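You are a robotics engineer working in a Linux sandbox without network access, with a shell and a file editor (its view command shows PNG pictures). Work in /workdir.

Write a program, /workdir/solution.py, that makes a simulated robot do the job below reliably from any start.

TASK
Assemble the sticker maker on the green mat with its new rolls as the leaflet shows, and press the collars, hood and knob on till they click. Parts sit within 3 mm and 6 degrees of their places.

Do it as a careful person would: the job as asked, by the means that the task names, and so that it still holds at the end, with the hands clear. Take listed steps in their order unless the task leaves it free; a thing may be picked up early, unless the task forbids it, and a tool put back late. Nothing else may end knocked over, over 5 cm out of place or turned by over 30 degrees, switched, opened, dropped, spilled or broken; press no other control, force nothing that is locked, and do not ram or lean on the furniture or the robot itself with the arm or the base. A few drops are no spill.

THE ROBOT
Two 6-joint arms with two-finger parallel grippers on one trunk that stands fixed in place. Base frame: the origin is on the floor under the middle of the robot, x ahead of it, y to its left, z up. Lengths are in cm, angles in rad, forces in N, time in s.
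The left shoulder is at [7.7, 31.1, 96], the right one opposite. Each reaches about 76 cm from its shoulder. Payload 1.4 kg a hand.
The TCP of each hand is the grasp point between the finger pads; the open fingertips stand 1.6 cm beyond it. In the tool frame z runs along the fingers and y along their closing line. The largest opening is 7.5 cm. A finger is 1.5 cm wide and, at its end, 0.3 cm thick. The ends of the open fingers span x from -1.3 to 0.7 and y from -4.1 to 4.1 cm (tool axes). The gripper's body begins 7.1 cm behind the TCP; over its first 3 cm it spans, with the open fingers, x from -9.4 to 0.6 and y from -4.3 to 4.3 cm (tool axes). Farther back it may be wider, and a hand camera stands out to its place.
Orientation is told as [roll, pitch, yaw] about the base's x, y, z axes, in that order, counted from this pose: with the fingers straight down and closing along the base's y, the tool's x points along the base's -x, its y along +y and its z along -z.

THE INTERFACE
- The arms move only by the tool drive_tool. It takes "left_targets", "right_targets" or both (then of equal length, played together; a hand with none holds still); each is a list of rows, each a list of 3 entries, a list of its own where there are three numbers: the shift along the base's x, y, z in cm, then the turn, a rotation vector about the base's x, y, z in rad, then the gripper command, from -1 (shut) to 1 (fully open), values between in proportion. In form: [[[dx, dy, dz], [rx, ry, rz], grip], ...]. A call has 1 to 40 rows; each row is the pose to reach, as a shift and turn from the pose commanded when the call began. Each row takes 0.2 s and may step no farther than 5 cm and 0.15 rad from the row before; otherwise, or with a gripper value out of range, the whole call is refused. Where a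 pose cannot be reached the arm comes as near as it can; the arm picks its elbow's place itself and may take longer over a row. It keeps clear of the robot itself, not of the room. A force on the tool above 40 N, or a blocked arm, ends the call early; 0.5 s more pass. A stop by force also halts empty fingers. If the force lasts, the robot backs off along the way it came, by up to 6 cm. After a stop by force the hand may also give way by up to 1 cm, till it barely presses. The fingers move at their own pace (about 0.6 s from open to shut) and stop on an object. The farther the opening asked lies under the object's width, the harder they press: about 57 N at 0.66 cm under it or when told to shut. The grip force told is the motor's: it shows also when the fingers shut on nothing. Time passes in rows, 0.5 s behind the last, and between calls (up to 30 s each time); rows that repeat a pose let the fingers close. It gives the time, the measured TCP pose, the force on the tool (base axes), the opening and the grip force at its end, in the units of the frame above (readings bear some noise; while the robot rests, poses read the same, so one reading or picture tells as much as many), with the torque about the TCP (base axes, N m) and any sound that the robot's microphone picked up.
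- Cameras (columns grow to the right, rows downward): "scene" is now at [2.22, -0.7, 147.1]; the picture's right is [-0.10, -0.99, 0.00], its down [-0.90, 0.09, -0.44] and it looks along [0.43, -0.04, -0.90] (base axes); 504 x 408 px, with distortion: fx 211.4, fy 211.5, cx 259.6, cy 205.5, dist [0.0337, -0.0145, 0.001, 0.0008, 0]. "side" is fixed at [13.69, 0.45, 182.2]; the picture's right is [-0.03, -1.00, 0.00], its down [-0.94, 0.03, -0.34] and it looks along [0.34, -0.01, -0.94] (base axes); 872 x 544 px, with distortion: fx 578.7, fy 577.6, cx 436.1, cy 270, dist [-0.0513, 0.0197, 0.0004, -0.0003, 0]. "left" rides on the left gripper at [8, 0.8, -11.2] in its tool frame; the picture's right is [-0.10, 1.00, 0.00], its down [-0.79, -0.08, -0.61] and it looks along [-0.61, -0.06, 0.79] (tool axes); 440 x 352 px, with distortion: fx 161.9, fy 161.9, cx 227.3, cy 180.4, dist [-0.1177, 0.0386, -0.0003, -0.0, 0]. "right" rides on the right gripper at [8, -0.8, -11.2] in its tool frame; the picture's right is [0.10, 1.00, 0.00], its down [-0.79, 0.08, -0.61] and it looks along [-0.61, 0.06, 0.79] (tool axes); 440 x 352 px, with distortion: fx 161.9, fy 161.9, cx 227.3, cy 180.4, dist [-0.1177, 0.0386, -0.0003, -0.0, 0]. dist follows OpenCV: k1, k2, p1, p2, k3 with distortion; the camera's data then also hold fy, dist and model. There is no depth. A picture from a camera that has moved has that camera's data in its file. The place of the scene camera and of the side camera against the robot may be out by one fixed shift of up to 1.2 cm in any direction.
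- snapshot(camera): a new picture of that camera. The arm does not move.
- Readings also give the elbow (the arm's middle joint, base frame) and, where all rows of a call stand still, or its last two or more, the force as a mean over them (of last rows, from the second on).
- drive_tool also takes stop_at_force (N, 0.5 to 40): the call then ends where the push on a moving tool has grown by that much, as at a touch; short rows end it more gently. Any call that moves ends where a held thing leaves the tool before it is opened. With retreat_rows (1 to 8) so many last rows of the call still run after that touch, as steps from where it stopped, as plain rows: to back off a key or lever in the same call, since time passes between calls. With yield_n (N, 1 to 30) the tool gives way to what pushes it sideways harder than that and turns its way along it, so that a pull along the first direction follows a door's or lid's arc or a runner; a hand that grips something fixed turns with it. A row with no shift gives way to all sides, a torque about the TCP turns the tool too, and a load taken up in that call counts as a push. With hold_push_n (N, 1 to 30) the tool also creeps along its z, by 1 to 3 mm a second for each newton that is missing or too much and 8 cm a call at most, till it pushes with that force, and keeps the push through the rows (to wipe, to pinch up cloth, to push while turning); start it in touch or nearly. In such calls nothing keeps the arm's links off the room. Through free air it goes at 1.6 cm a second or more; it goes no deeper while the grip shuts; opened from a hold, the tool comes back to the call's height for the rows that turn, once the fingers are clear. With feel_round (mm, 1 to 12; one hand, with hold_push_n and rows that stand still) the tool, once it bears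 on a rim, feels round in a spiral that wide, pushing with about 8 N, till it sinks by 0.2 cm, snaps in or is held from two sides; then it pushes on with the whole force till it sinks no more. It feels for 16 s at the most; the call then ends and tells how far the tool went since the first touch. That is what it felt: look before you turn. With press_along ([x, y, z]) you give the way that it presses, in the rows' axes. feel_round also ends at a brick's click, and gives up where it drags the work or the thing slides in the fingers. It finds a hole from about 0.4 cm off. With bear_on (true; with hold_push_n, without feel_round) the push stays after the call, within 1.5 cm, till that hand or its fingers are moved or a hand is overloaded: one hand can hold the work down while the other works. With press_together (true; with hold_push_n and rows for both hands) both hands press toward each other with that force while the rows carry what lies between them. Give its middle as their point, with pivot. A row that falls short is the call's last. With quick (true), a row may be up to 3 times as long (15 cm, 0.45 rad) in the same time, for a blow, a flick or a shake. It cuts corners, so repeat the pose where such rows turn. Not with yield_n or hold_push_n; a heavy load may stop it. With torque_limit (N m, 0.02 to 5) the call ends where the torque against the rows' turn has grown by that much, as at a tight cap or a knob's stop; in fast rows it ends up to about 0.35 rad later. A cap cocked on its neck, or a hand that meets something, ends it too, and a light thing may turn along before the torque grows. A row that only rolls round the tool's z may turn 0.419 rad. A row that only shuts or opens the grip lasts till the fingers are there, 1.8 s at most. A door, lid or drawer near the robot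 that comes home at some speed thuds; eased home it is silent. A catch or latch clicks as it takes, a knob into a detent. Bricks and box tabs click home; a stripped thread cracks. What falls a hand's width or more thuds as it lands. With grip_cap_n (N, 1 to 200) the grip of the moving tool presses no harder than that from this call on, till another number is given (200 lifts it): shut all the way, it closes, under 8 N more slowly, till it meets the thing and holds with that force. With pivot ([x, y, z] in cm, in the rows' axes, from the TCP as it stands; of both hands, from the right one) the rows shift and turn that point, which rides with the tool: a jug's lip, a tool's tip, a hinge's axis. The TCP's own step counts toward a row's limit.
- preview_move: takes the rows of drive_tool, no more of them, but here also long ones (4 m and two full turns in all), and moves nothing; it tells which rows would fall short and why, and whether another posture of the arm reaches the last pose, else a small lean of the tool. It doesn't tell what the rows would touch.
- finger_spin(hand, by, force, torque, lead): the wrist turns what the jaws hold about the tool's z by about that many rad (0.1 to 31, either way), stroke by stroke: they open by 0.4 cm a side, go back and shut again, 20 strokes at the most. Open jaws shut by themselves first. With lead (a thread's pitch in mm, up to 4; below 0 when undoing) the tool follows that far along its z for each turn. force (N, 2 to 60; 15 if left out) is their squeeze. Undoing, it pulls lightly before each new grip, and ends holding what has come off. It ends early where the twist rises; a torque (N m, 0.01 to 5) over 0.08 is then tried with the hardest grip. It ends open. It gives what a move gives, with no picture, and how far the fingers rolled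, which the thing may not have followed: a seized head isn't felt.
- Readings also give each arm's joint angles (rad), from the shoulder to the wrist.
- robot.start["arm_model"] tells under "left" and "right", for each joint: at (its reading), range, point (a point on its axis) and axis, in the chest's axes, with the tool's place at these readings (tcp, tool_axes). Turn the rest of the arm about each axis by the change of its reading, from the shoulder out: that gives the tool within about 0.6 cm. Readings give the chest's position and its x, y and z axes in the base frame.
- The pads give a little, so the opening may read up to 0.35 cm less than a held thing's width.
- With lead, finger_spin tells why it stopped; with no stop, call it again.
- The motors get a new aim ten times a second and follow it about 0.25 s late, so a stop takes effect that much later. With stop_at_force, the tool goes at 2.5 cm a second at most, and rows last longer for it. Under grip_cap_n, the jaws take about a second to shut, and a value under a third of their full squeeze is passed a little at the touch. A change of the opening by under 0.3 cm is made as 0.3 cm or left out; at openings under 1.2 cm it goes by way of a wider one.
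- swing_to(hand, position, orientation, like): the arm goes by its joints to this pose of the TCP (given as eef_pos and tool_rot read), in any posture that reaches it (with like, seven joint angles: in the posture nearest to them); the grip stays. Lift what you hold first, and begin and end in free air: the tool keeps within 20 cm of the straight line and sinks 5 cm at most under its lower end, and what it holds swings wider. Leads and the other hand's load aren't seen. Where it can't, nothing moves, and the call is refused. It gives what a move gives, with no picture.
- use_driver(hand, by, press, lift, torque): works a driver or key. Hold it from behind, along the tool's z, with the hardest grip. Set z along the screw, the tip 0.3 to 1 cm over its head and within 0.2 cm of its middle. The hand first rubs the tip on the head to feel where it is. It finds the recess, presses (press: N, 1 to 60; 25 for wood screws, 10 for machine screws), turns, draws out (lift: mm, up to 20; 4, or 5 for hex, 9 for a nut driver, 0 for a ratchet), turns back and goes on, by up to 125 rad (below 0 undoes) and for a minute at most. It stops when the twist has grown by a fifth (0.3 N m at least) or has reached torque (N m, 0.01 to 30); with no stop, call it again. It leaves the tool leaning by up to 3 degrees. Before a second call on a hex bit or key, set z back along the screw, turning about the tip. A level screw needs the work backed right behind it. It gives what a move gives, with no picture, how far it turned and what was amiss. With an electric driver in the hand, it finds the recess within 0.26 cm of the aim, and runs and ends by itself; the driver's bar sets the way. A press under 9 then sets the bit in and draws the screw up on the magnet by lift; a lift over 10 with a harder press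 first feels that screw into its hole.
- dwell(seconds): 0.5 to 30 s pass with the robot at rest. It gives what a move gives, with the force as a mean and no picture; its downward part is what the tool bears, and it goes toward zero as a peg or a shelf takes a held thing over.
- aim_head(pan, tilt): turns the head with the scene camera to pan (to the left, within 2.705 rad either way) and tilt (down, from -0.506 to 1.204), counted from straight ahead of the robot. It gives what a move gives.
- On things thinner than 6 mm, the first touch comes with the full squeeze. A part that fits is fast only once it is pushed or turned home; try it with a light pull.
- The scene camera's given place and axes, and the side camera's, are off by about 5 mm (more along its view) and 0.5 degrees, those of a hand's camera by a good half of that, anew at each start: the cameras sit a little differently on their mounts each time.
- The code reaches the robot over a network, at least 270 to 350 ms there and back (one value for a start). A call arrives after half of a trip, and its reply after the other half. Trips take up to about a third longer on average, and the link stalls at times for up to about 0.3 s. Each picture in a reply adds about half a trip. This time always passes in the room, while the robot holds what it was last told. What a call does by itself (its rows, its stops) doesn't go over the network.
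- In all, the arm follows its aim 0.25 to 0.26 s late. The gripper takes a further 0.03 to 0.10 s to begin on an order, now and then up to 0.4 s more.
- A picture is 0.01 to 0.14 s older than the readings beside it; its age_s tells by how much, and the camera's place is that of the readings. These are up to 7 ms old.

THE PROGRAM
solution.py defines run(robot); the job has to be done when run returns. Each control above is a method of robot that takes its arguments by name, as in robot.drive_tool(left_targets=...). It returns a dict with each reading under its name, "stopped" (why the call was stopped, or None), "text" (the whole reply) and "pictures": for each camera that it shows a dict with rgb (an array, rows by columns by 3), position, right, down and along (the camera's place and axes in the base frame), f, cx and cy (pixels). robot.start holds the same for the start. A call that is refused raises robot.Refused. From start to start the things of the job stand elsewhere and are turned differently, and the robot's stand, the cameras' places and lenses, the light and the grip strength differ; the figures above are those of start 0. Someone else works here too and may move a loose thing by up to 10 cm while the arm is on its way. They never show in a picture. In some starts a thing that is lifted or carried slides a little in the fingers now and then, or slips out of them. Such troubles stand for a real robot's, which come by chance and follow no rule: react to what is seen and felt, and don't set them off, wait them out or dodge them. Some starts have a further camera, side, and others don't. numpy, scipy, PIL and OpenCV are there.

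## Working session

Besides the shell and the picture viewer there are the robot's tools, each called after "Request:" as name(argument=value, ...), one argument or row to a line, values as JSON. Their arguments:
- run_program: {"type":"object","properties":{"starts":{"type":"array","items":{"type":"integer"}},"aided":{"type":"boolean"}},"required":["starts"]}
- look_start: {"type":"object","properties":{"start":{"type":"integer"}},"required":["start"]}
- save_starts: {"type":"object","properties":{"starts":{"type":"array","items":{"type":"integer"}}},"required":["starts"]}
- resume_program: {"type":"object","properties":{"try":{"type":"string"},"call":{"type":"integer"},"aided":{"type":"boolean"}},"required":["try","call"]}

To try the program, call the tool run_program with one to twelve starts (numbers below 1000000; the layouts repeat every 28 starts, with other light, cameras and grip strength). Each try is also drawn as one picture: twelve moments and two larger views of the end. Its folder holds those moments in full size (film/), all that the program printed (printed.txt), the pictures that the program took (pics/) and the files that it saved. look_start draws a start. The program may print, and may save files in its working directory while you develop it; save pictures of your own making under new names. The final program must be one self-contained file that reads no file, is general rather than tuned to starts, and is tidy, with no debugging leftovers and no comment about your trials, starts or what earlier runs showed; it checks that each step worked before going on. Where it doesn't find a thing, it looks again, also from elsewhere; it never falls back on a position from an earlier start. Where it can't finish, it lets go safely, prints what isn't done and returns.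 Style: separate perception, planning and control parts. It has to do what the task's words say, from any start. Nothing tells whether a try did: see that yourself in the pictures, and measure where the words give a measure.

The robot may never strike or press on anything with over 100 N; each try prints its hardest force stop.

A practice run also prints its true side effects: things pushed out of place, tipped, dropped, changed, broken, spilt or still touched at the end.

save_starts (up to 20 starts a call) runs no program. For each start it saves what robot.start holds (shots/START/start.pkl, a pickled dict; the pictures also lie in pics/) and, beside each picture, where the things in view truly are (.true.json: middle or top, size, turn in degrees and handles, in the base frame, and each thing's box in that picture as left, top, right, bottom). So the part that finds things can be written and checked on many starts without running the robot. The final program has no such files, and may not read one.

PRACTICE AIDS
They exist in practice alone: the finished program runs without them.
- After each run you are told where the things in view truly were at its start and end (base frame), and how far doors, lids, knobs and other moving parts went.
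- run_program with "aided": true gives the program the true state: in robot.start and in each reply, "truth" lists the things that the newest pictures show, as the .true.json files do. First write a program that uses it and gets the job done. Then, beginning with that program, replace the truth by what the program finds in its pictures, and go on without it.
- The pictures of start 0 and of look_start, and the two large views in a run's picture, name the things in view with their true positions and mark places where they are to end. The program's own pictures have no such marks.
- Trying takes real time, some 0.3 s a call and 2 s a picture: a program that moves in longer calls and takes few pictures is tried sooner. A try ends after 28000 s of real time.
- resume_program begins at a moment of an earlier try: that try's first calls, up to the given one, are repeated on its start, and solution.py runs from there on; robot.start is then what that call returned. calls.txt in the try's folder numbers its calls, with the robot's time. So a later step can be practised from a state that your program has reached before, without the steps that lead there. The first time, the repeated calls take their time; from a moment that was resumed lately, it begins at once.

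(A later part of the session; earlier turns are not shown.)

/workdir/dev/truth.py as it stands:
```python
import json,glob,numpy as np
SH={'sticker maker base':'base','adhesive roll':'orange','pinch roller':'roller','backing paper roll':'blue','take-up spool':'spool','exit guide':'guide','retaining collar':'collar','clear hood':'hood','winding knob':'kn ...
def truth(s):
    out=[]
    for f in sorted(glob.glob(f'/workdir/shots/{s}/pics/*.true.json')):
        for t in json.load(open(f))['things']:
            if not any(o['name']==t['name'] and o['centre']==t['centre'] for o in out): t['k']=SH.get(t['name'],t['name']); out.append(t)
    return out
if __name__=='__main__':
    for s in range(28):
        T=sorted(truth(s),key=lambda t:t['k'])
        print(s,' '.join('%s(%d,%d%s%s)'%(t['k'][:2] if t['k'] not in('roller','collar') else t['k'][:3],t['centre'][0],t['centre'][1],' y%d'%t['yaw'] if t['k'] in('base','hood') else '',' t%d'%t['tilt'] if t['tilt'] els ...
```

```bash
cd /workdir; cat src/70_skills.py
```

```text
# =============================================================================================
# Control: looking, picking, setting down and fitting
# =============================================================================================

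# Viewpoints of the left hand as target x, y and yaw; the right hand's are mirrored.
SURVEYS = ([(-7, 27, 0), (9, 27, 0), (0, 32, 1.2), (0, 14, -1.2), (10, 6, -.4), (-8, 4, -.4), (-2, -2, -1.5)],
           [(-15, 36, .8), (2, 40, .3), (17, 34, .2), (18, 16, -.2), (17, 0, -.5), (2, 12, 0), (-15, 14, -1.2),
            (-15, -2, -1.2)])
PARKED = np.array([24., 47., 98.])
PRESS_FORCES = (7, 13, 19, 25, 31)
# Where a part is aimed in turn, from where its pin is seen, until it goes on.
PECKS = [(0, 0)] * 3 + [(.02 * k ** .7 * np.cos(2.4 * k), .02 * k ** .7 * np.sin(2.4 * k)) for k in range(2, 17)]


class Load:
    """A held part, with its pose in the tool's frame and the fingers' opening on it."""

    def __init__(self, part, frame, hold, width):
        self.part, self.frame, self.width = part, frame, width
        self.origin, self.hold_width, self.tried = part.frame, hold.width, False

    @property
    def hold(self):
        return Hold(inverse(self.frame), self.hold_width, 0)


def between_pads(kind, held, hold):
    """The held pose with a small part's axis squared to the pads and centred between them."""
    if kind in LARGE:
        return held
    gripped = UP * apply(hold.frame, .8 * UP)[2]
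    turn = turn_onto(held[:3, 2], unit(held[:3, 2] * [1, 0, 1])) @ held[:3, :3]
    return pose(turn, apply(held, gripped) * [1, 0, 1] - turn @ gripped)


class Worker:
    """Works with one hand at a time, while the other waits at its side of the table."""

    def __init__(self, robot):
        self.robot, self.scene = robot, Scene()
        self.arms = [Arm(robot, name) for name in SIDES]
        self.arm = self.load = None

    # ---- Moving about ----

    def balls(self):
        opening = max(self.arm.width, (self.arm.grip + 1) * FULL_OPENING / 2)
        balls = gripper_balls(round(opening, 1), self.arm.side)
        return np.r_[balls, part_balls(self.load.part.kind, self.load.frame)] if self.load else balls

    def travel(self, goal):
        """Goes to a pose over the top of things, by a higher way if one falls short; tells if it got there."""
        lowest = 4. if self.load else 11.
        return any(self.arm.swing(safe_route(self.arm, goal, self.balls(), self.scene.hazards(), lowest + more))
                   for more in (0, 4, 8))

    def go_above(self, tool, least):
        if not self.travel(raised(tool, self.balls(), self.scene.obstacles(), least)):
            self.arm.shunned.append(tool)
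            raise Mishap('the %s hand does not get where it should' % self.arm.name)

    def rise(self, by):
        self.arm.move(shifted(self.arm.pose, by * UP), 2.)

    def park(self):
        if self.arm:
            self.travel(self.arm.model.from_base @ pose(tool_turn(0), PARKED * [1, self.arm.side, 1]))
            self.arm = None

    def use(self, arm):
        if arm is not self.arm:
            self.park()
            self.arm = arm

    # ---- Looking ----

    def look(self):
        """Takes a picture, and checks the held part and the loose ones against it."""
        view = self.arm.look()
        if self.load:
            self.check_load(view)
            opaque = [solid for solid in self.load.part.shape if solid is not HOOD_SHELL]
            view.blocked |= silhouette(view, [(opaque, self.tool_in(view) @ self.load.frame)])
        if view.on_grid:
            self.scene.add(view)
        return view

    def tool_in(self, view):
        return view.frame @ inverse(self.arm.mount)

    def check_grip(self):
        if self.load and self.arm.width < self.load.width - min(.4, .6 * self.load.width):
            part, self.load = self.load.part, None
            self.scene.lose(part, self.arm.pose[:3, 3])
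            raise Mishap('the %s slipped out of the fingers' % part.kind)

    def check_load(self, view):
        """Follows the held part if it has slid in the fingers."""
        self.check_grip()
        slide = slide_in_hand(self.load.part.kind, self.load.frame, view, self.arm.mount, self.scene.things())
        if slide.any():
            print('The %s has slid in the fingers.' % self.load.part.kind)
            self.load.frame = shifted(self.load.frame, slide)
        self.note('inhand', slide, self.load, view)

    def note(self, *facts):
        pass

    def look_at(self, target, yaw, far):
        tool = viewpoint(self.arm, np.asarray(target, float), yaw, far, self.balls(), self.scene.hazards())
        return self.look() if tool is not None and self.travel(tool) else None

    def survey(self, arm, targets):
        self.use(arm)
        arm.aim_opening(FULL_OPENING)
        views = [self.look_at([x, y * arm.side, 0], yaw * arm.side, 26) for x, y, yaw in targets]
        return [view for view in views if view]

    def look_around(self, point, far):
        """Pictures of a place from three directions, with the nearer hand unless one holds a part."""
        def offset(arm):
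            return point[:2] - apply(arm.model.from_base, shoulder(arm.side))[:2]

        if not self.load:
            self.use(min(self.arms, key=lambda arm: length(offset(arm)) - 4 * (arm is self.arm)))
            self.arm.aim_opening(FULL_OPENING)
        bearing = np.arctan2(*offset(self.arm)[::-1])
        for turn in (-.7, 0, .7):
            self.look_at(np.r_[point[:2], 1.], bearing + turn, far)

    def find(self, part):
        """Looks for a lost part where it last was, and then all over the table from ever new places."""
        part.searches += 1
        if part.last_seen is not None:
            self.look_around(part.last_seen, 26)
        searches = [] if self.load else [(arm, targets) for targets in SURVEYS[::-1] for arm in self.arms]
        while not self.scene.find(part):
            if not searches:
                return False
            self.survey(*searches.pop(0))
        part.searches = 0
        return True

    def inspect(self, part):
        """A closer look at a part that leans or lies."""
        self.look_around(apply(part.frame, middle_of(part.kind)), 17)
        if not self.scene.find(part) and part.frame is not None:
            self.scene.lose(part)

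    def refit(self, part, view):
        """Brings a resting part's pose up to date from a close picture; tells how far that moved it."""
        if part.lost:
            raise Mishap('the %s has been moved' % part.kind)
        views, before = [view], part.frame
        if view.on_grid and not is_upright(before):
            earlier = [(v, v.blocked) for v in self.scene.views[part.valid_from:-1]]
            views += [v for v, _ in closest_sights(earlier, before[:3, 3], 3)]
        is_base = part is self.scene.base
        shape = self.scene.outline(part)
        others = self.scene.things(part, *[p for p in self.scene.parts if is_base and p.seat is not None])
        near, wide = (refined(shape, before, views, others, reaches) for reaches in ((2, 1.5, 1.5), (5, 4, 3, 2, 1.5, 1.5)))
        fit = wide if wide.support > near.support + .03 else near
        self.note('refit', part, twist_between(before, fit.frame), fit, view)
        if fit.count < (100 if is_base else 6):
            raise Mishap('the %s is not to be seen from here' % part.kind)
        if fit.support < (.27 if part.kind == 'hood' else .38):
            self.scene.lose(part)
            raise Mishap('the %s is not where it was' % part.kind)
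        if not is_base or fit.count > 200:
            part.frame = fit.frame
        return length(part.frame[:3, 3] - before[:3, 3])

    # ---- Handling ----

    def pick(self, part, leg):
        arm, hold = leg.arm, leg.hold
        self.use(arm)
        spin = inverse(part.frame) @ leg.take
        arm.aim_opening(hold.width + 2 * FINGER_GAP)
        self.go_above(leg.take @ hold.frame, 3.5)
        if self.refit(part, self.look()) > 1:
            raise Mishap('the %s has shifted' % part.kind)
        arm.move(shifted(part.frame @ spin @ hold.frame, 2.5 * UP), 2.)
        self.refit(part, self.look())
        arm.settle(shifted(part.frame @ spin @ hold.frame, 1.2 * UP), .15, 2)
        arm.settle(part.frame @ spin @ hold.frame, .12, 3)
        self.refit(part, self.look())
        left = arm.settle(part.frame @ spin @ hold.frame, .15, 2)
        self.note('grasp', twist_between(arm.pose, part.frame @ spin @ hold.frame))
        if left > .5:
            raise Mishap('the hand does not get to the %s' % part.kind)
        arm.set_opening(0)
        if not max(hold.width - .55, .03) < arm.width < hold.width + .3:
            self.scene.lose(part)
            raise Mishap('the fingers did not shut on the %s' % part.kind)
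        view = arm.look()
        rest = refined(self.scene.outline(part), part.frame, [view], self.scene.things(part)).frame
        held = between_pads(part.kind, inverse(self.tool_in(view)) @ rest @ spin, hold)
        self.note('held', twist_between(inverse(hold.frame), held), twist_between(inverse(self.tool_in(view)) @ rest @ spin, held), arm.width)
        self.load = Load(part, held, hold, arm.width)
        part.frame, part.held = None, True
        self.rise(2.5)
        self.look()

    def tool_for(self, frame, height=0.):
        """The tool's pose that has the held part by this height above a pose."""
        return shifted(frame, height * UP) @ inverse(self.load.frame)

    def let_go(self):
        width, self.load = self.load.hold_width, None
        self.arm.set_opening(width + 2 * FINGER_GAP)
        self.rise(5.)

    def put_down(self, frame):
        part, arm = self.load.part, self.arm
        self.go_above(self.tool_for(frame), 1.5)
        self.look()
        arm.settle(self.tool_for(frame, .7), .15, 3)
        self.look()
        arm.settle(self.tool_for(frame, .35), .15, 2)
        arm.move(self.tool_for(frame, -.15), .2)
        rest = arm.pose @ self.load.frame
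        axis = UP if tilt_of(frame) < 1 else unit(rest[:3, 2] * [1, 1, 0])
        turn = turn_onto(rest[:3, 2], axis) @ rest[:3, :3] if part.kind in ROUND else frame[:3, :3]
        spot = apply(rest, middle_of(part.kind) * (tilt_of(frame) > 1))[:2]
        self.scene.set_down(part, rested(part.kind, turn[None], spot[None], [])[0])
        self.let_go()
        self.refit(part, self.look())

    def offset_from(self, frame):
        """How far the held part lies beside a pose, and how high above it."""
        offset = (self.arm.pose @ self.load.frame)[:3, 3] - frame[:3, 3]
        return length(offset[:2]), offset[2]

    def sink_to(self, frame, height):
        self.arm.steer(self.tool_for(frame), max(self.offset_from(frame)[1] - height, 0))

    def press(self, forces, clicks=np.inf):
        """Pushes straight down ever harder, until there are more clicks than these, and eases off."""
        arm, lead = self.arm, np.zeros(6)
        point = (arm.pose @ self.load.frame)[:3, 3]
        for goal in [arm.lead_for(-force * UP, point) for force in forces]:
            arm.drive(np.outer([.33, .66, 1, 1], goal - lead))
            lead = goal
            self.note('press', arm.clicks)
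            if arm.clicks > clicks:
                break
        arm.drive(np.outer([.33, .66, 1, 1], -lead))

    def thread(self, step, seat):
        """Gets the held part's bore over its pin in short pecks; the seat is given in the base's frame."""
        arm, base = self.arm, self.scene.base
        for number, aside in enumerate(PECKS):
            if arm.settle(self.tool_for(base.frame @ seat, step.clear + 1.1), .15, 3) > .7:
                raise Mishap('the hand does not get to the place of the %s' % step.kind)
            if number % 3 == 0:
                self.refit(base, self.look())
            aim = shifted(base.frame @ seat, np.r_[aside, 0])
            for height in (step.clear + .65, step.clear + .25):
                self.sink_to(aim, height)
            self.note('hover', twist_between(base.frame @ seat, arm.pose @ self.load.frame))
            self.sink_to(aim, step.entry - .45)
            self.note('touch', twist_between(base.frame @ seat, arm.pose @ self.load.frame))
            beside, height = self.offset_from(aim)
            if height > step.entry - .25 and beside < .2:
                self.press([3])
                self.note('pushed', twist_between(base.frame @ seat, arm.pose @ self.load.frame))
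                beside, height = self.offset_from(aim)
            self.check_grip()
            if height < step.entry - .25 and beside < .3:
                return
            self.rise(1.2 + step.clear - step.entry)
        raise Mishap('the %s does not go onto its place' % step.kind)

    def push_home(self, step, seat, attempt):
        """Takes a threaded part down to its seat; one that clicks is pressed until it does."""
        clicks = self.arm.clicks
        for height in np.linspace(self.offset_from(seat)[1], 0, int(step.entry / 1.3) + 2)[1:]:
            self.sink_to(seat, height)
        self.note('lowered', twist_between(seat, self.arm.pose @ self.load.frame))
        if step.clicks:
            self.press(PRESS_FORCES, clicks)
        elif self.offset_from(seat)[1] > .15:
            self.press([3 + 4 * attempt])
        self.note('pressed', twist_between(seat, self.arm.pose @ self.load.frame))

    def fit(self, step, seat):
        """Puts the held part on its seat, presses it home, lets go and sees that it sits."""
        arm, base, load = self.arm, self.scene.base, self.load
        self.go_above(self.tool_for(base.frame @ seat), step.clear + 1.5)
        clicks = arm.clicks
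        if self.refit(base, self.look()) > 1:
            raise Mishap('the base has shifted')
        load.tried = True
        self.thread(step, seat)
        for attempt in range(3):
            self.push_home(step, base.frame @ seat, attempt)
            if step.clicks and arm.clicks == clicks:
                self.look()
                continue
            load.part.seat, load.part.held = step.seat, False
            self.let_go()
            gap = self.gap_under(load.part, self.look())
            if gap < .25:
                return
            arm.settle(shifted(base.frame @ seat, gap * UP) @ inverse(load.frame), .12, 4)
            arm.set_opening(0)
            self.load, load.part.seat, load.part.held = load, None, True
            self.check_grip()
        raise Mishap('the %s does not go home' % step.kind)

    def gap_under(self, part, view):
        """How high a part is seen to stand above its seat."""
        seat = self.scene.frame_of(part)
        others = [thing for thing in self.scene.things(part) if thing[0] is not SHAPES['hood']]
        fits = [fit_edges(part.shape, shifted(seat, gap * UP), [view], [.07, .07, .3, .02, .02, .02], others, (4, 3, 2, 1.5, 1.5))
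                for gap in (0, .6, 1.2, 1.8, 2.4, 3.)]
        fit = max(fits, key=lambda fit: fit.support + .1 * (fit is fits[0]))
        self.note('seated', part, twist_between(seat, fit.frame), fit, view, [round(f.support, 2) for f in fits])
        if fit.support < .25:
            self.scene.lose(part)
            raise Mishap('the %s does not sit in its place' % part.kind)
        return fit.frame[2, 3] - seat[2, 3]

    def set_aside(self):
        """Puts the held part down on a free spot of the mat, at worst just as it hangs in the fingers."""
        part, here = self.load.part, self.arm.pose @ self.load.frame
        frames, costs = relay_poses(self.scene, part, here[:3, 3], False)
        choices = [lookalikes(part.kind, frame) for frame in [self.load.origin, *frames]]
        costs = np.repeat([3., *costs], [len(choice) for choice in choices])
        frame = plan_held(self.scene, part, np.concatenate(choices), self.arm, self.load.hold, costs)
        if frame is None:
            turns = about(2, np.radians([0, -30, 30])) @ here[:3, :3]
            frames, costs = free_poses(part.kind, turns, self.scene.things() + self.scene.furniture, 20, 4., here[:3, 3])
            frame = plan_held(self.scene, part, frames, self.arm, self.load.hold, costs) if len(frames) else None
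        self.put_down(self.load.origin if frame is None else frame)

    def recover(self):
        """Gets the hand clear after a mishap, with the part still in it if it has not slipped out."""
        if self.arm is None:
            return
        self.arm.shunned.append(self.arm.pose)
        for _ in range(3):
            try:
                self.check_grip()
                if not self.load and self.arm.grip < -.99:
                    self.arm.set_opening(max(self.arm.width, 1.) + 2 * FINGER_GAP)
                self.arm.move(raised(self.arm.pose, self.balls(), self.scene.obstacles(), 1.), 2.)
                return
            except Mishap as mishap:
                print('Note: %s.' % mishap)


# =============================================================================================
# Control: the job
# =============================================================================================

class Assembler(Worker):

    def find_table(self):
        """Parks the hands, finds the mat and surveys what lies on and around it."""
        for arm in self.arms:
            arm.swing([pose(tool_turn(0), PARKED * [1, arm.side, 1])])
        for aim in (None, (0, 1.1), (.3, 1.), (-.3, 1.)):
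            if aim:
                self.robot.aim_head(pan=aim[0], tilt=aim[1])
            mat, greenness = find_mat(View(self.robot.snapshot(camera='scene')['pictures']['scene']))
            if greenness > .35:
                break
        else:
            raise Impasse('the green mat is not to be seen')
        self.scene = Scene()
        self.scene.furniture.append(([TRUNK], inverse(mat)))
        for arm in self.arms:
            arm.model = ArmModel(arm.side, mat)
        for arm in self.arms:
            views = self.survey(arm, SURVEYS[0])
            arm.mount = fit_mount(arm.told_mount, views, arm.width)[0]
        leaflet = find_leaflet(self.scene.views)
        self.scene.furniture += [leaflet] if leaflet else []
        for part in self.scene.parts:
            self.scene.find(part)
        return True

    def find_lost(self, needed):
        """Looks for the lost parts. The job can go on without those that it does not need yet."""
        for part in self.scene.parts:
            if part.lost and not part.searches:
                self.find(part)
        for kind in ('base', needed):
            parts = [part for part in self.scene.parts if part.kind == kind and part.seat is None]
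            while all(part.lost for part in parts) and not self.find(parts[0]):
                if self.load:
                    self.set_aside()
                elif parts[0].searches > 2:
                    raise Impasse('the %s is not to be found' % kind)

    def seat_base(self):
        """Moves the base if it overhangs the mat or lies too far off to work on."""
        self.find_lost('base')
        if self.load:
            self.set_aside()
            return False
        goals, costs = base_goals(self.scene, self.arms)
        leg = plan_leg(self.scene, self.scene.base, goals, self.arms, costs) if len(goals) else None
        if leg:
            self.note('leg', self.scene.base, leg)
            self.pick(self.scene.base, leg)
            self.put_down(leg.put)
        return True

    def advance(self, step):
        """One carry toward a step; tells whether that has done it."""
        scene = self.scene
        self.find_lost(step.kind)
        if self.load:
            goals = lookalikes(step.kind, scene.base.frame @ step.seat)
            put = None if self.load.tried else plan_held(scene, self.load.part, goals, self.arm, self.load.hold)
            if put is None:
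                self.set_aside()
                return False
        else:
            parts = [part for part in scene.parts if part.kind == step.kind and part.frame is not None]
            goals = lookalikes(step.kind, scene.base.frame @ step.seat)
            legs = [(plan_leg(scene, part, goals, self.arms), part) for part in parts]
            if not any(leg for leg, _ in legs):
                raise Impasse('there is no way to take the %s to its place' % step.kind)
            leg, part = min([pair for pair in legs if pair[0]], key=lambda pair: pair[0].cost)
            if not is_upright(part.frame) and part.inspected != part.valid_from:
                part.inspected = part.valid_from
                self.inspect(part)
                return False
            self.note('leg', part, leg)
            seat = inverse(scene.base.frame) @ leg.put
            self.pick(part, leg)
            if not leg.last:
                self.put_down(leg.put)
                return False
            if scene.base.lost:
                raise Mishap('the base has been moved')
            put = scene.base.frame @ seat
        self.fit(step, inverse(scene.base.frame) @ put)
        return True

    def persist(self, action, *arguments):
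        """Repeats an action until it is done, getting over mishaps."""
        for _ in range(14):
            try:
                if action(*arguments):
                    return
            except Mishap as mishap:
                print('Note: %s.' % mishap)
                self.recover()
        raise Impasse('too much went amiss')

    def assemble(self):
        self.persist(self.find_table)
        self.persist(self.seat_base)
        for step in STEPS:
            self.persist(self.advance, step)

    def withdraw(self):
        """Sets down what the hand may still hold, and takes the hand clear."""
        if self.load:
            self.set_aside()
        self.park()
        return True

    def undone(self):
        seats = [part.seat for part in self.scene.parts]
        return [step.kind for step in STEPS if not any(seat is step.seat for seat in seats)]


def run(robot):
    assembler = Assembler(robot)
    for stage in (assembler.assemble, lambda: assembler.persist(assembler.withdraw)):
        try:
            stage()
        except Impasse as impasse:
            print('Cannot go on: %s.' % impasse)
    undone = assembler.undone()
    print('Not fitted: %s.' % ', '.join(undone) if undone else 'The sticker maker is assembled.')
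```

```bash
cd /workdir/dev; ls; cat build.py r_full.py lg.sh t17.py t42.py t43.py; cat tools.py
```

```text
__pycache__
basex.pkl
build.py
cams1.pkl
cams2.pkl
cams3.pkl
camsL.pkl
colors.pkl
ex.py
fit.py
grid.py
kin.py
lg.sh
lib.py
r_common.py
r_full.py
r_survey.py
r_sys.py
r_t1.py
r_t2.py
r_t3.py
r_t4.py
r_t5.py
r_x.py
slides.py
spy.py
t1.py
t10.py
t11.py
t12.py
t13.py
t14.py
t15.py
t16.py
t17.py
t2.py
t20.py
t21.py
t22.py
t23.py
t24.py
t25.py
t26.py
t27.py
t28.py
t29.py
t3.py
t30.py
t31.py
t32.py
t33.py
t34.py
t35.py
t36.py
t37.py
t38.py
t39.py
t4.py
t40.py
t41.py
t42.py
t43.py
t5.py
t6.py
t7.py
t8.py
t9.py
tools.py
truth.py
vis.py
import glob,sys,os
def text(upto=None):
    return ''.join(open(f).read() for f in sorted(glob.glob('/workdir/src/[0-9]*.py')))
if __name__=='__main__':
    t=text(); open('/workdir/dev/lib.py','w').write(t)
    if len(sys.argv)>1 and sys.argv[1]=='final': open('/workdir/solution.py','w').write(t.rstrip()+'\n')
    elif len(sys.argv)>1: open('/workdir/solution.py','w').write(t+'\n'+open('/workdir/dev/spy.py').read()+'\n'+open(sys.argv[1]).read())
    print(len(t.split('\n')),'lines')
import time as _time, traceback, io, builtins
KIND={'sticker maker base':'base','adhesive roll':'adhesive roll','pinch roller':'roller','backing paper roll':'backing roll','take-up spool':'spool','exit guide':'guide','retaining collar':'collar','clear hood':'hood','winding knob':'knob'}
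LOG=open('log.txt','w',buffering=1); _print=builtins.print; SPY=[None]; MAT=[None]
def log(*a): _print('%4d'%(len(SPY[0].log)-1),*a,file=LOG)
def print(*a): log('!!',*a); _print(len(SPY[0].log)-1,*a)
def mm(t): return '[%s | %s]'%(' '.join('%.1f'%x for x in t[:3]*10),' '.join('%.1f'%x for x in np.degrees(t[3:])))
def desc(T): return 'y%.0f p%.0f'%(np.degrees(np.arctan2(-T[0,1],T[1,1])),np.degrees(np.arcsin(-T[2,0])))
def terr(kind,frame):
    T=SPY[0].log[-1][2].get('truth') or []
    for n,k,r in SPY[0].log:
        if MAT[0] is not None: break
        for t in r.get('truth') or []:
            if 'board' in t['name']: MAT[0]=flat_pose(*t['centre'],np.radians(t['yaw']+90))
    if MAT[0] is None: return ''
    c=apply(frame,middle_of(kind)); o=[(apply(inverse(MAT[0]),t['centre'])-c,t['tilt']) for t in T if KIND.get(t['name'])==kind]
    if not o: return 'T?'
    d,tl=min(o,key=lambda x:length(x[0])); return 'T(%s t%.0f/%.0f)'%(' '.join('%.1f'%x for x in d*10),tl,np.degrees(tilt_of(frame)))
class Stop(BaseException): pass
class Dev(Assembler):
    def note(s,tag,*f):
        if tag=='inhand': log('   inhand',f[0] if f[0].any() else '','w%.2f'%s.arm.width,terr(f[1].part.kind,s.tool_in(f[2])@f[1].frame),'' if f[2].on_grid else 'OFFGRID')
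        elif tag in('refit','seated'): log('  ',tag,f[0].kind,mm(f[1]),'%.2f n%d'%(f[2].support,f[2].count),terr(f[0].kind,f[2].frame) if f[0].kind!='base' else '','' if f[3].on_grid else 'OFFGRID',*[[float(x) for x in y] for y in f[4:]])
        elif tag=='leg': l=f[1]; log('LEG',f[0].kind,l.arm.name,'c%.1f w%.1f'%(l.cost,l.hold.width),'take',desc(l.take@l.hold.frame),l.take[:2,3],'t%.0f'%np.degrees(tilt_of(l.take)),'put',desc(l.put@l.hold.frame),l.put[:2,3],'t%.0f'%np.degrees(tilt_of(l.put)),'' if l.last else 'relay')
        elif tag=='press': r=SPY[0].log[-1][2]; log('   press',f[0],r[s.arm.name+'_wrist_force'])
        else: log('  ',tag,*[mm(x) if np.shape(x)==(6,) else x for x in f])
    def look(s):
        if len(SPY[0].log)>900: raise Stop()
        return Assembler.look(s)
VIEWS=[]; ME=[]; _look=Arm.look
def spy_look(arm):
    v=_look(arm); s=ME[0]
    VIEWS.append(dict(v.__dict__,rgb=None,labels=None,blocked=np.packbits(v.blocked),call=len(SPY[0].log)-1,arm=arm.name,mount=arm.mount,mat_colour=arm.mat_colour,width_=arm.width,load=s.load and (s.load.part.kind,s.load.frame),things=[(p.kind,s.scene.frame_of(p)) for p in s.scene.parts])); return v
Arm.look=spy_look
def run(robot):
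    SPY[0]=robot=Spy(robot); t0=_time.process_time(); a=Dev(robot); ME.append(a)
    try:
        for stage in (a.assemble, lambda: a.persist(a.withdraw)):
            try: stage()
            except Impasse as e: print('Cannot go on:',e)
        print('LEFT',a.undone())
    except (Exception,Stop): print(traceback.format_exc()[-900:])
    finally:
        log('cpu %.0f'%(_time.process_time()-t0))
        for i,(n,k,r) in enumerate(robot.log):
            if n=='dwell': log('dwell',i)
            if n=='drive_tool' and 'reach' in r['text']: log('short',i,[l[:100] for l in r['text'].split('\n') if 'reach' in l])
        robot.save(); pickle.dump((inverse(a.arms[0].model.from_base),VIEWS),open('views.pkl','wb'))
#!/bin/bash
# lg.sh RUN a b [exclude-regex]
awk -v a=$2 -v b=$3 '$1>=a && $1<=b && $2!="dwell" && $2!="short"' /workdir/runs/$1/log.txt | grep -vE "${4:-ZZZ}" | sed 's/  */ /g' | cut -c1-150
from tools import *
from truth import truth
class A: pass
def scene_of(s):
    T=truth(s); g=[t for t in T if t['k']=='guide'][0]; m=[t for t in T if t['k']=='mat']
    mat=flat_pose(*m[0]['centre'],np.radians(m[0]['yaw']+90)) if m else flat_pose(g['centre'][0]+10.5,g['centre'][1]+6,74.9)
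    sc=Scene(); used=[]
    for p in sc.parts:
        t=[t for t in T if KIND.get(t['name'])==p.kind and id(t) not in used][0]; used.append(id(t)); c=apply(inverse(mat),t['centre'])
        R=about(2,np.radians(t['yaw'])-yaw_of(mat))
        if t['tilt']>3:
            k=np.argmax(abs(c[:2])-MAT_HALF); R=rotation(np.radians(t['tilt'])*np.cross(UP,np.eye(3)[k]*np.sign(c[k])))
            p.frame=pose(R,c-R@middle_of(p.kind))
        else: p.frame=pose(R,[c[0],c[1],0])
    sc.furniture.append(([Box(1.,0,1.,21,-1,30)],pose(about(1,.38),(24.5 if s in(4,9) else 22,-8,-.9))))
    sc.furniture+=[([TRUNK],inverse(mat)),([HOLDER],flat_pose(-10.5,-6,0,np.pi/2))]
    arms=[]
    for n,sd in SIDES.items():
        a=A(); a.name=n; a.side=sd; a.shunned=[]; a.model=ArmModel(sd,mat); arms.append(a)
    return sc,arms,mat
def desc(T): 
    z=T[:3,2]; return 'y%4.0f p%3.0f'%(np.degrees(np.arctan2(-T[0,1],T[1,1])),np.degrees(np.arcsin(-T[2,0])))
def one(s):
    sc,arms,mat=scene_of(s); out='%d:'%s; t0=time.time()
    for st in STEPS:
        for it in range(4):
            goals=lookalikes(st.kind,sc.base.frame@st.seat)
            c=[(plan_leg(sc,p,goals,arms),p) for p in sc.parts if p.kind==st.kind and p.seat is None]
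            c=[x for x in c if x[0]]
            if not c: out+=' [%s FAIL]'%st.kind; p=[p for p in sc.parts if p.kind==st.kind and p.seat is None][0]; p.seat=st.seat; p.frame=None; break
            leg,p=min(c,key=lambda x:x[0].cost)
            if V: out+='\n  %-14s %5s c%.1f w%.1f take %s %s put %s %s %s'%(st.kind,leg.arm.name,leg.cost,leg.hold.width,desc(leg.take@leg.hold.frame),leg.take[:2,3],desc(leg.put@leg.hold.frame),leg.put[:2,3],'' if leg.last else 'relay t%.0f'%np.degrees(tilt_of(leg.put)))
            elif it==0: out+=' %s %.0f'%(st.kind[:3],leg.cost)
            if leg.last: p.seat=st.seat; p.frame=None; break
            p.frame=leg.put if tilt_of(leg.put)>1 else flat_pose(*leg.put[:2,3],0,yaw_of(leg.put))
    return out+'  %.0fs'%(time.time()-t0)
V=len(sys.argv)>1
if __name__=='__main__':
    from multiprocessing import Pool
    print({k:len(holds_for(k)) for k in HANDLES})
    for o in Pool(2).imap(one,[int(a) for a in sys.argv[1:]] or range(28)): print(o,flush=True)
from tools import *
run=sys.argv[1]; log=pickle.load(open(f'/workdir/runs/{run}/log.pkl','rb'))
for c in range(int(sys.argv[2]),int(sys.argv[3])+1):
    n,k,r=log[c]
    if n!='drive_tool': print(c,n); continue
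    a=[a for a in SIDES if a+'_targets' in k][0]; t=k[a+'_targets']
    print(c,a[0],len(t),np.array(t[-1][0]),np.degrees(t[-1][1]).round(1),'->',np.array(r[a+'_eef_pos']),np.degrees(r[a+'_tool_rot']).round(1),'F',r[a+'_wrist_force'],'q',np.delete(r[a+'_joint angles'],2),[l[:60] for l in r['text'].split('\n') if l.startswith('heard')],(r['stopped'] or '')[:60])
from tools import *
import re
for run in sorted(sum([glob.glob(f'/workdir/runs/{a}_*') for a in sys.argv[1:]],[])):
    log=pickle.load(open(run+'/log.pkl','rb')); kind=None; calls=[]
    for l in open(run+'/log.txt'):
        w=l.split()
        if len(w)>2 and w[1]=='LEG': kind=w[2]
        if len(w)>1 and w[1]=='lowered' and kind in('collar','hood','knob'):
            c=int(w[0]); n,k,r=log[c]; a=[a for a in SIDES if a+'_targets' in k][0]; s=SIDES[a]
            q0=np.delete(r[a+'_joint angles'],2); cmd=pose(Rotation.from_euler('xyz',r[a+'_tool_rot']).as_matrix()@FINGERS_DOWN,r[a+'_eef_pos']); p0=cmd.copy(); o=''
            for j in range(c+1,c+6):
                n,k,r=log[j]
                if n!='drive_tool' or k[a+'_targets'][-1][0][2]>0: break
                t=k[a+'_targets'][-1]; cmd=twisted(cmd,np.r_[t[0],t[1]]); dq=joints_for(cmd,s)-q0
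                o+=' F%.0f%s%s'%(r[a+'_wrist_force'][2],'*' if 'snap' in r['text'] else '','B' if r['stopped'] else '')
                if r['stopped']: break
            print(run[-11:],c,kind,'p%.0f'%np.degrees(np.arccos(-p0[2,2])),'h',w[4],o,' dq',dq[1:4],'d %.1f'%length(twist_between(p0,cmd)[:3]))
import pickle,glob,sys,os,time
sys.path.insert(0,'/workdir/tmp'); sys.path.insert(0,'/workdir/dev')
from lib import *
from mont import mont
np.set_printoptions(precision=2,suppress=True,linewidth=170)
KIND={'sticker maker base':'base','adhesive roll':'adhesive roll','pinch roller':'roller','backing paper roll':'backing roll','take-up spool':'spool','exit guide':'guide','retaining collar':'collar','clear hood':'hood','winding knob':'knob'}
def mkview(d):
    v=View.__new__(View); v.__dict__.update(d); return v
def load(run):
    mat,V=pickle.load(open(f'/workdir/runs/{run}/views.pkl','rb')); log=pickle.load(open(f'/workdir/runs/{run}/log.pkl','rb'))
    return mat,[mkview(d) for d in V],log
def alltruth(log):
    out=[]
    for n,k,r in log[::-1]:
        for t in r.get('truth') or []:
            if not any(o['name']==t['name'] and (length(np.array(o['centre'])-t['centre'])<1 or KIND.get(t['name']) not in('roller','collar')) for o in out): out.append(t)
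    return out
def draw(v,things,ctr,s=5,half=45,step=.12,col=(255,255,0)):
    c=np.round(v.project(np.array(ctr,float))).astype(int)-half
    im=cv2.warpAffine(np.ascontiguousarray(v.rgb[...,::-1]),np.array([[s,0,-c[0]*s],[0,s,-c[1]*s]],float),(2*half*s,2*half*s),flags=cv2.INTER_CUBIC)
    for shape,M in things:
        eye=apply(inverse(M),v.eye); P,_=edge_points(shape,eye,step); P=P[~hides(shape,P,eye)]
        for p in (v.project(apply(M,P))-c)*s:
            if abs(p).max()<5000: cv2.circle(im,tuple(np.round(p).astype(int)),0,col,1)
    return im
RUNS=['010_start1','010_start9']+['011_start%d'%s for s in (0,4,5,12,13,14,15,17,18,20,25,27)]
def truth_mat(log,mat):
    m=[t for t in alltruth(log) if 'board' in t['name']]
    return flat_pose(*m[0]['centre'],np.radians(m[0]['yaw']+90)) if m else flat_pose(55,-2,74.9)
def truth_things(log,mat):
    Mt=truth_mat(log,mat); out=[]
    for t in alltruth(log):
        if t['name'] in KIND: out.append((KIND[t['name']],apply(inverse(Mt),t['centre']),np.radians(t['yaw'])-yaw_of(Mt),t['tilt']))
    return out
def load2(run):
    mat,V=pickle.load(open(f'/workdir/runs/{run}/views.pkl','rb')); log=pickle.load(open(f'/workdir/runs/{run}/log.pkl','rb')); out={}
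    for d in V:
        v=mkview(d); v.rgb=np.ascontiguousarray(log[v.call][2]['pictures'][v.arm]['rgb'],np.uint8); v.blocked=np.unpackbits(v.blocked)[:v.height*v.width].reshape(v.height,v.width)>0; out[v.call]=v
    return mat,out,log
def tr(log,call,name,mat):
    return [(apply(inverse(mat),t['centre']),t['tilt'],t['yaw']) for t in log[call][2].get('truth') or [] if name in t['name']]
def shot(v,ctr,s=5,half=45,kinds=None):
    th=[(SHAPES[k],f) for k,f in v.things if f is not None and (kinds is None or k in kinds)]
    if v.load: th.append((SHAPES[v.load[0]],v.frame@inverse(v.mount)@v.load[1]))
    if ctr is None: ctr=(v.frame@inverse(v.mount))[:3,3]
    im=draw(v,th,ctr,s,half,.25); cv2.putText(im,str(v.call),(4,16),0,.6,(0,255,255),2); return im
```

```bash
cd /workdir/dev; python t43.py 023 022 021 2>&1 | cut -c1-150; cat spy.py
```

```text
021_start11 291 collar p9 h 1.6  F9 F14 F20 F24*  dq [ 0.14  0.07 -0.01] d 8.6
021_start11 418 collar p1 h 1.1  F8 F14 F18*  dq [ 0.09  0.04 -0.09] d 4.7
021_start11 462 hood p25 h 3.2  F6 F11 F17*  dq [0.12 0.07 0.1 ] d 10.0
021_start11 493 knob p18 h 2.6  F5 F11 F18*  dq [0.11 0.07 0.06] d 8.9
/022_start1 330 collar p10 h 1.8  F10 F14 F20*  dq [ 0.11  0.06 -0.  ] d 6.8
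/022_start1 359 collar p5 h 1.3  F11 F16 F21*  dq [ 0.09  0.05 -0.04] d 5.1
/022_start1 391 hood p15 h 1.3  F4 F11 F16 F21*  dq [0.15 0.08 0.06] d 11.0
/022_start2 301 collar p14 h 1.6  F8 F13 F20*  dq [0.11 0.06 0.03] d 8.1
/022_start3 499 collar p21 h 1.2  F8 F14 F21*  dq [0.13 0.07 0.1 ] d 10.4
/022_start7 321 collar p26 h 1.7  F5 F13 F17 F21*  dq [0.16 0.1  0.18] d 14.6
/022_start7 350 collar p21 h 1.5  F9 F13 F19*  dq [0.11 0.07 0.09] d 9.1
/022_start7 423 hood p15 h 2.5  F5 F10 F16 F21*  dq [0.16 0.08 0.07] d 11.2
/022_start7 452 knob p17 h 2.1  F7 F14 F18*  dq [0.12 0.07 0.06] d 8.9
/022_start8 257 collar p17 h 1.9  F6 F14 F18*  dq [0.12 0.07 0.06] d 9.4
/022_start8 285 collar p7 h 1.9  F8 F13 F20*  dq [ 0.1   0.06 -0.02] d 6.4
/023_start0 412 collar p18 h 2.5  F7 F13 F19*  dq [0.12 0.07 0.07] d 9.7
/023_start0 487 collar p22 h 1.5  F9 F15 F19*  dq [0.12 0.07 0.1 ] d 10.2
/023_start0 598 hood p40 h 2.3  F7 F10 F18 F3*B  dq [0.17 0.11 0.27] d 18.6
/023_start1 274 collar p10 h 2.1  F8 F14 F18*  dq [ 0.1   0.06 -0.  ] d 6.8
/023_start1 303 collar p5 h 1.9  F8 F15 F21*  dq [ 0.09  0.05 -0.04] d 5.1
/023_start1 337 hood p16 h 1.5  F6 F11 F15 F22*  dq [0.15 0.09 0.07] d 11.1
/023_start1 396 knob p18 h 0.7  F8 F14 F17*  dq [0.11 0.06 0.06] d 8.6
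023_start10 276 collar p26 h 1.9  F8 F13 F18 F21*  dq [0.15 0.1  0.18] d 13.8
023_start10 309 collar p46 h 0.6  F8 F0B  dq [0.1  0.06 0.2 ] d 13.0
023_start10 346 collar p27 h 1.0  F5 F13 F17*  dq [0.13 0.08 0.12] d 11.6
023_start10 374 hood p47 h 4.3  F6 F11 F1B  dq [0.13 0.09 0.28] d 15.9
023_start10 413 hood p24 h 5.3  F4 F8 F15 F19*  dq [0.17 0.09 0.16] d 14.1
/023_start2 274 collar p13 h 1.7  F10 F15 F20*  dq [0.11 0.06 0.03] d 8.0
/023_start2 321 collar p20 h 1.7  F8 F13 F17*  dq [0.1  0.06 0.09] d 8.4
/023_start2 350 hood p6 h 1.9  F6 F13 F18 F23*  dq [ 0.13  0.07 -0.03] d 8.1
/023_start2 389 knob p6 h 2.3  F9 F14 F17*  dq [ 0.1   0.05 -0.04] d 5.9
/023_start3 363 collar p21 h 2.0  F9 F14 F21*  dq [0.12 0.07 0.1 ] d 10.4
/023_start3 556 collar p17 h 3.8  F6 F12 F17*  dq [0.12 0.07 0.06] d 9.2
/023_start5 444 collar p3 h 1.3  F8 F13 F20*  dq [ 0.09  0.04 -0.09] d 4.9
/023_start5 473 collar p9 h 1.8  F9 F15 F20*  dq [ 0.11  0.06 -0.01] d 6.8
/023_start5 505 hood p6 h 2.7  F6 F12 F17*  dq [0.11 0.07 0.06] d 9.1
/023_start5 545 knob p10 h 3.9  F5 F13 F16*  dq [ 0.11  0.06 -0.01] d 6.6
/023_start6 489 collar p28 h 2.1  F8 F13 F18 F0*B  dq [0.17 0.1  0.2 ] d 16.4
/023_start8 259 collar p17 h 2.3  F6 F14 F16*  dq [0.12 0.06 0.07] d 9.3
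/023_start8 285 collar p8 h 1.7  F9 F14 F20*  dq [ 0.1   0.05 -0.02] d 6.4
/023_start8 328 hood p30 h 2.2  F3 F9 F16*  dq [0.13 0.08 0.16] d 12.6
/023_start8 357 knob p18 h 1.9  F7 F15 F18*  dq [0.12 0.07 0.06] d 9.1
import pickle
np.set_printoptions(precision=2,suppress=True,linewidth=170)
class Spy:
    def __init__(s,robot):
        s.r=robot; s.start=robot.start; s.Refused=robot.Refused; s.log=[('start',{},robot.start)]; s.truth=robot.start.get('truth')
    def __getattr__(s,n):
        def f(**k):
            r=getattr(s.r,n)(**k); s.log.append((n,k,r))
            if r.get('truth'): s.truth=r['truth']
            return r
        return f
    def save(s): pickle.dump(s.log,open('log.pkl','wb'))
```

```bash
cd /workdir/dev; time python t17.py
```

```text
{'roller': 120, 'guide': 160, 'spool': 45, 'adhesive roll': 40, 'backing roll': 40, 'collar': 40, 'hood': 36, 'knob': 80, 'base': 361}
0: rol 7 rol 14 gui 9 spo 8 adh 5 bac 5 col 6 col 10 hoo 7 kno 8  7s
1: rol 5 rol 5 gui 5 spo 5 adh 4 bac 9 col 4 col 4 hoo 5 kno 9  6s
2: rol 5 rol 5 gui 5 spo 5 adh 9 bac 4 col 5 col 5 hoo 4 kno 4  3s
3: rol 5 rol 6 gui 5 spo 5 adh 6 bac 6 col 6 col 13 hoo 7 kno 5  6s
4: rol 6 rol 13 gui 5 [spool FAIL] adh 12 bac 5 col 6 col 5 hoo 5 kno 5  8s
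5: rol 12 rol 12 gui 7 spo 5 adh 4 bac 5 col 5 col 5 hoo 9 kno 5  11s
6: rol 5 rol 6 gui 5 spo 5 adh 12 bac 6 col 6 col 6 hoo 7 kno 5  2s
7: rol 5 rol 6 gui 5 spo 4 adh 5 bac 4 col 5 col 5 hoo 5 kno 5  2s
8: rol 5 rol 5 gui 5 spo 5 adh 5 bac 5 col 6 col 5 hoo 6 kno 5  1s
9: rol 6 rol 6 gui 6 spo 6 adh 5 bac 5 col 6 col 5 hoo 7 [knob FAIL]  2s
10: rol 6 rol 7 gui 6 spo 5 adh 7 bac 10 col 5 col 9 hoo 5 kno 5  2s
11: rol 5 rol 5 gui 5 spo 4 adh 4 bac 4 col 4 col 4 hoo 5 kno 5  3s
12: rol 5 rol 5 gui 5 spo 5 adh 4 bac 4 col 5 col 4 hoo 4 kno 9  13s
13: rol 5 rol 6 gui 6 spo 5 adh 9 bac 5 col 6 col 6 hoo 5 kno 10  10s
14: rol 4 rol 6 gui 5 spo 4 adh 5 bac 5 col 5 col 5 hoo 4 kno 5  2s
15: rol 5 rol 18 gui 5 spo 5 adh 10 bac 11 col 5 col 9 hoo 5 kno 5  24s
16: rol 6 rol 7 gui 5 spo 4 adh 5 bac 11 col 5 col 5 hoo 4 kno 5  2s
17: rol 5 rol 13 gui 5 spo 16 adh 4 bac 5 col 5 col 11 hoo 7 kno 4  15s
18: rol 5 rol 6 gui 5 spo 14 adh 5 bac 4 col 5 [collar FAIL] hoo 7 kno 10  7s
19: rol 7 rol 8 gui 9 spo 6 adh 11 bac 7 col 6 col 7 hoo 6 kno 6  2s
20: rol 5 rol 6 gui 5 spo 4 adh 4 bac 5 col 5 col 16 hoo 5 kno 5  15s
21: rol 6 rol 6 gui 6 spo 6 adh 5 bac 5 col 5 col 5 hoo 6 kno 6  3s
22: rol 5 rol 5 gui 5 spo 6 adh 6 bac 6 col 5 col 5 hoo 5 kno 5  2s
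23: rol 5 rol 6 gui 5 spo 6 adh 5 bac 5 col 5 col 10 hoo 5 kno 5  8s
24: rol 5 rol 5 gui 5 spo 5 adh 4 bac 8 col 5 col 5 hoo 5 kno 5  4s
25: rol 7 rol 17 gui 8 spo 6 adh 7 bac 7 col 6 col 7 hoo 12 kno 6  8s
26: rol 5 rol 12 gui 5 spo 4 adh 5 bac 10 col 5 col 5 hoo 5 kno 5  9s
27: rol 5 rol 6 gui 7 spo 5 adh 9 bac 4 col 5 col 5 hoo 6 kno 10  6s
real	1m33.975s
user	3m1.166s
sys	0m1.561s
```

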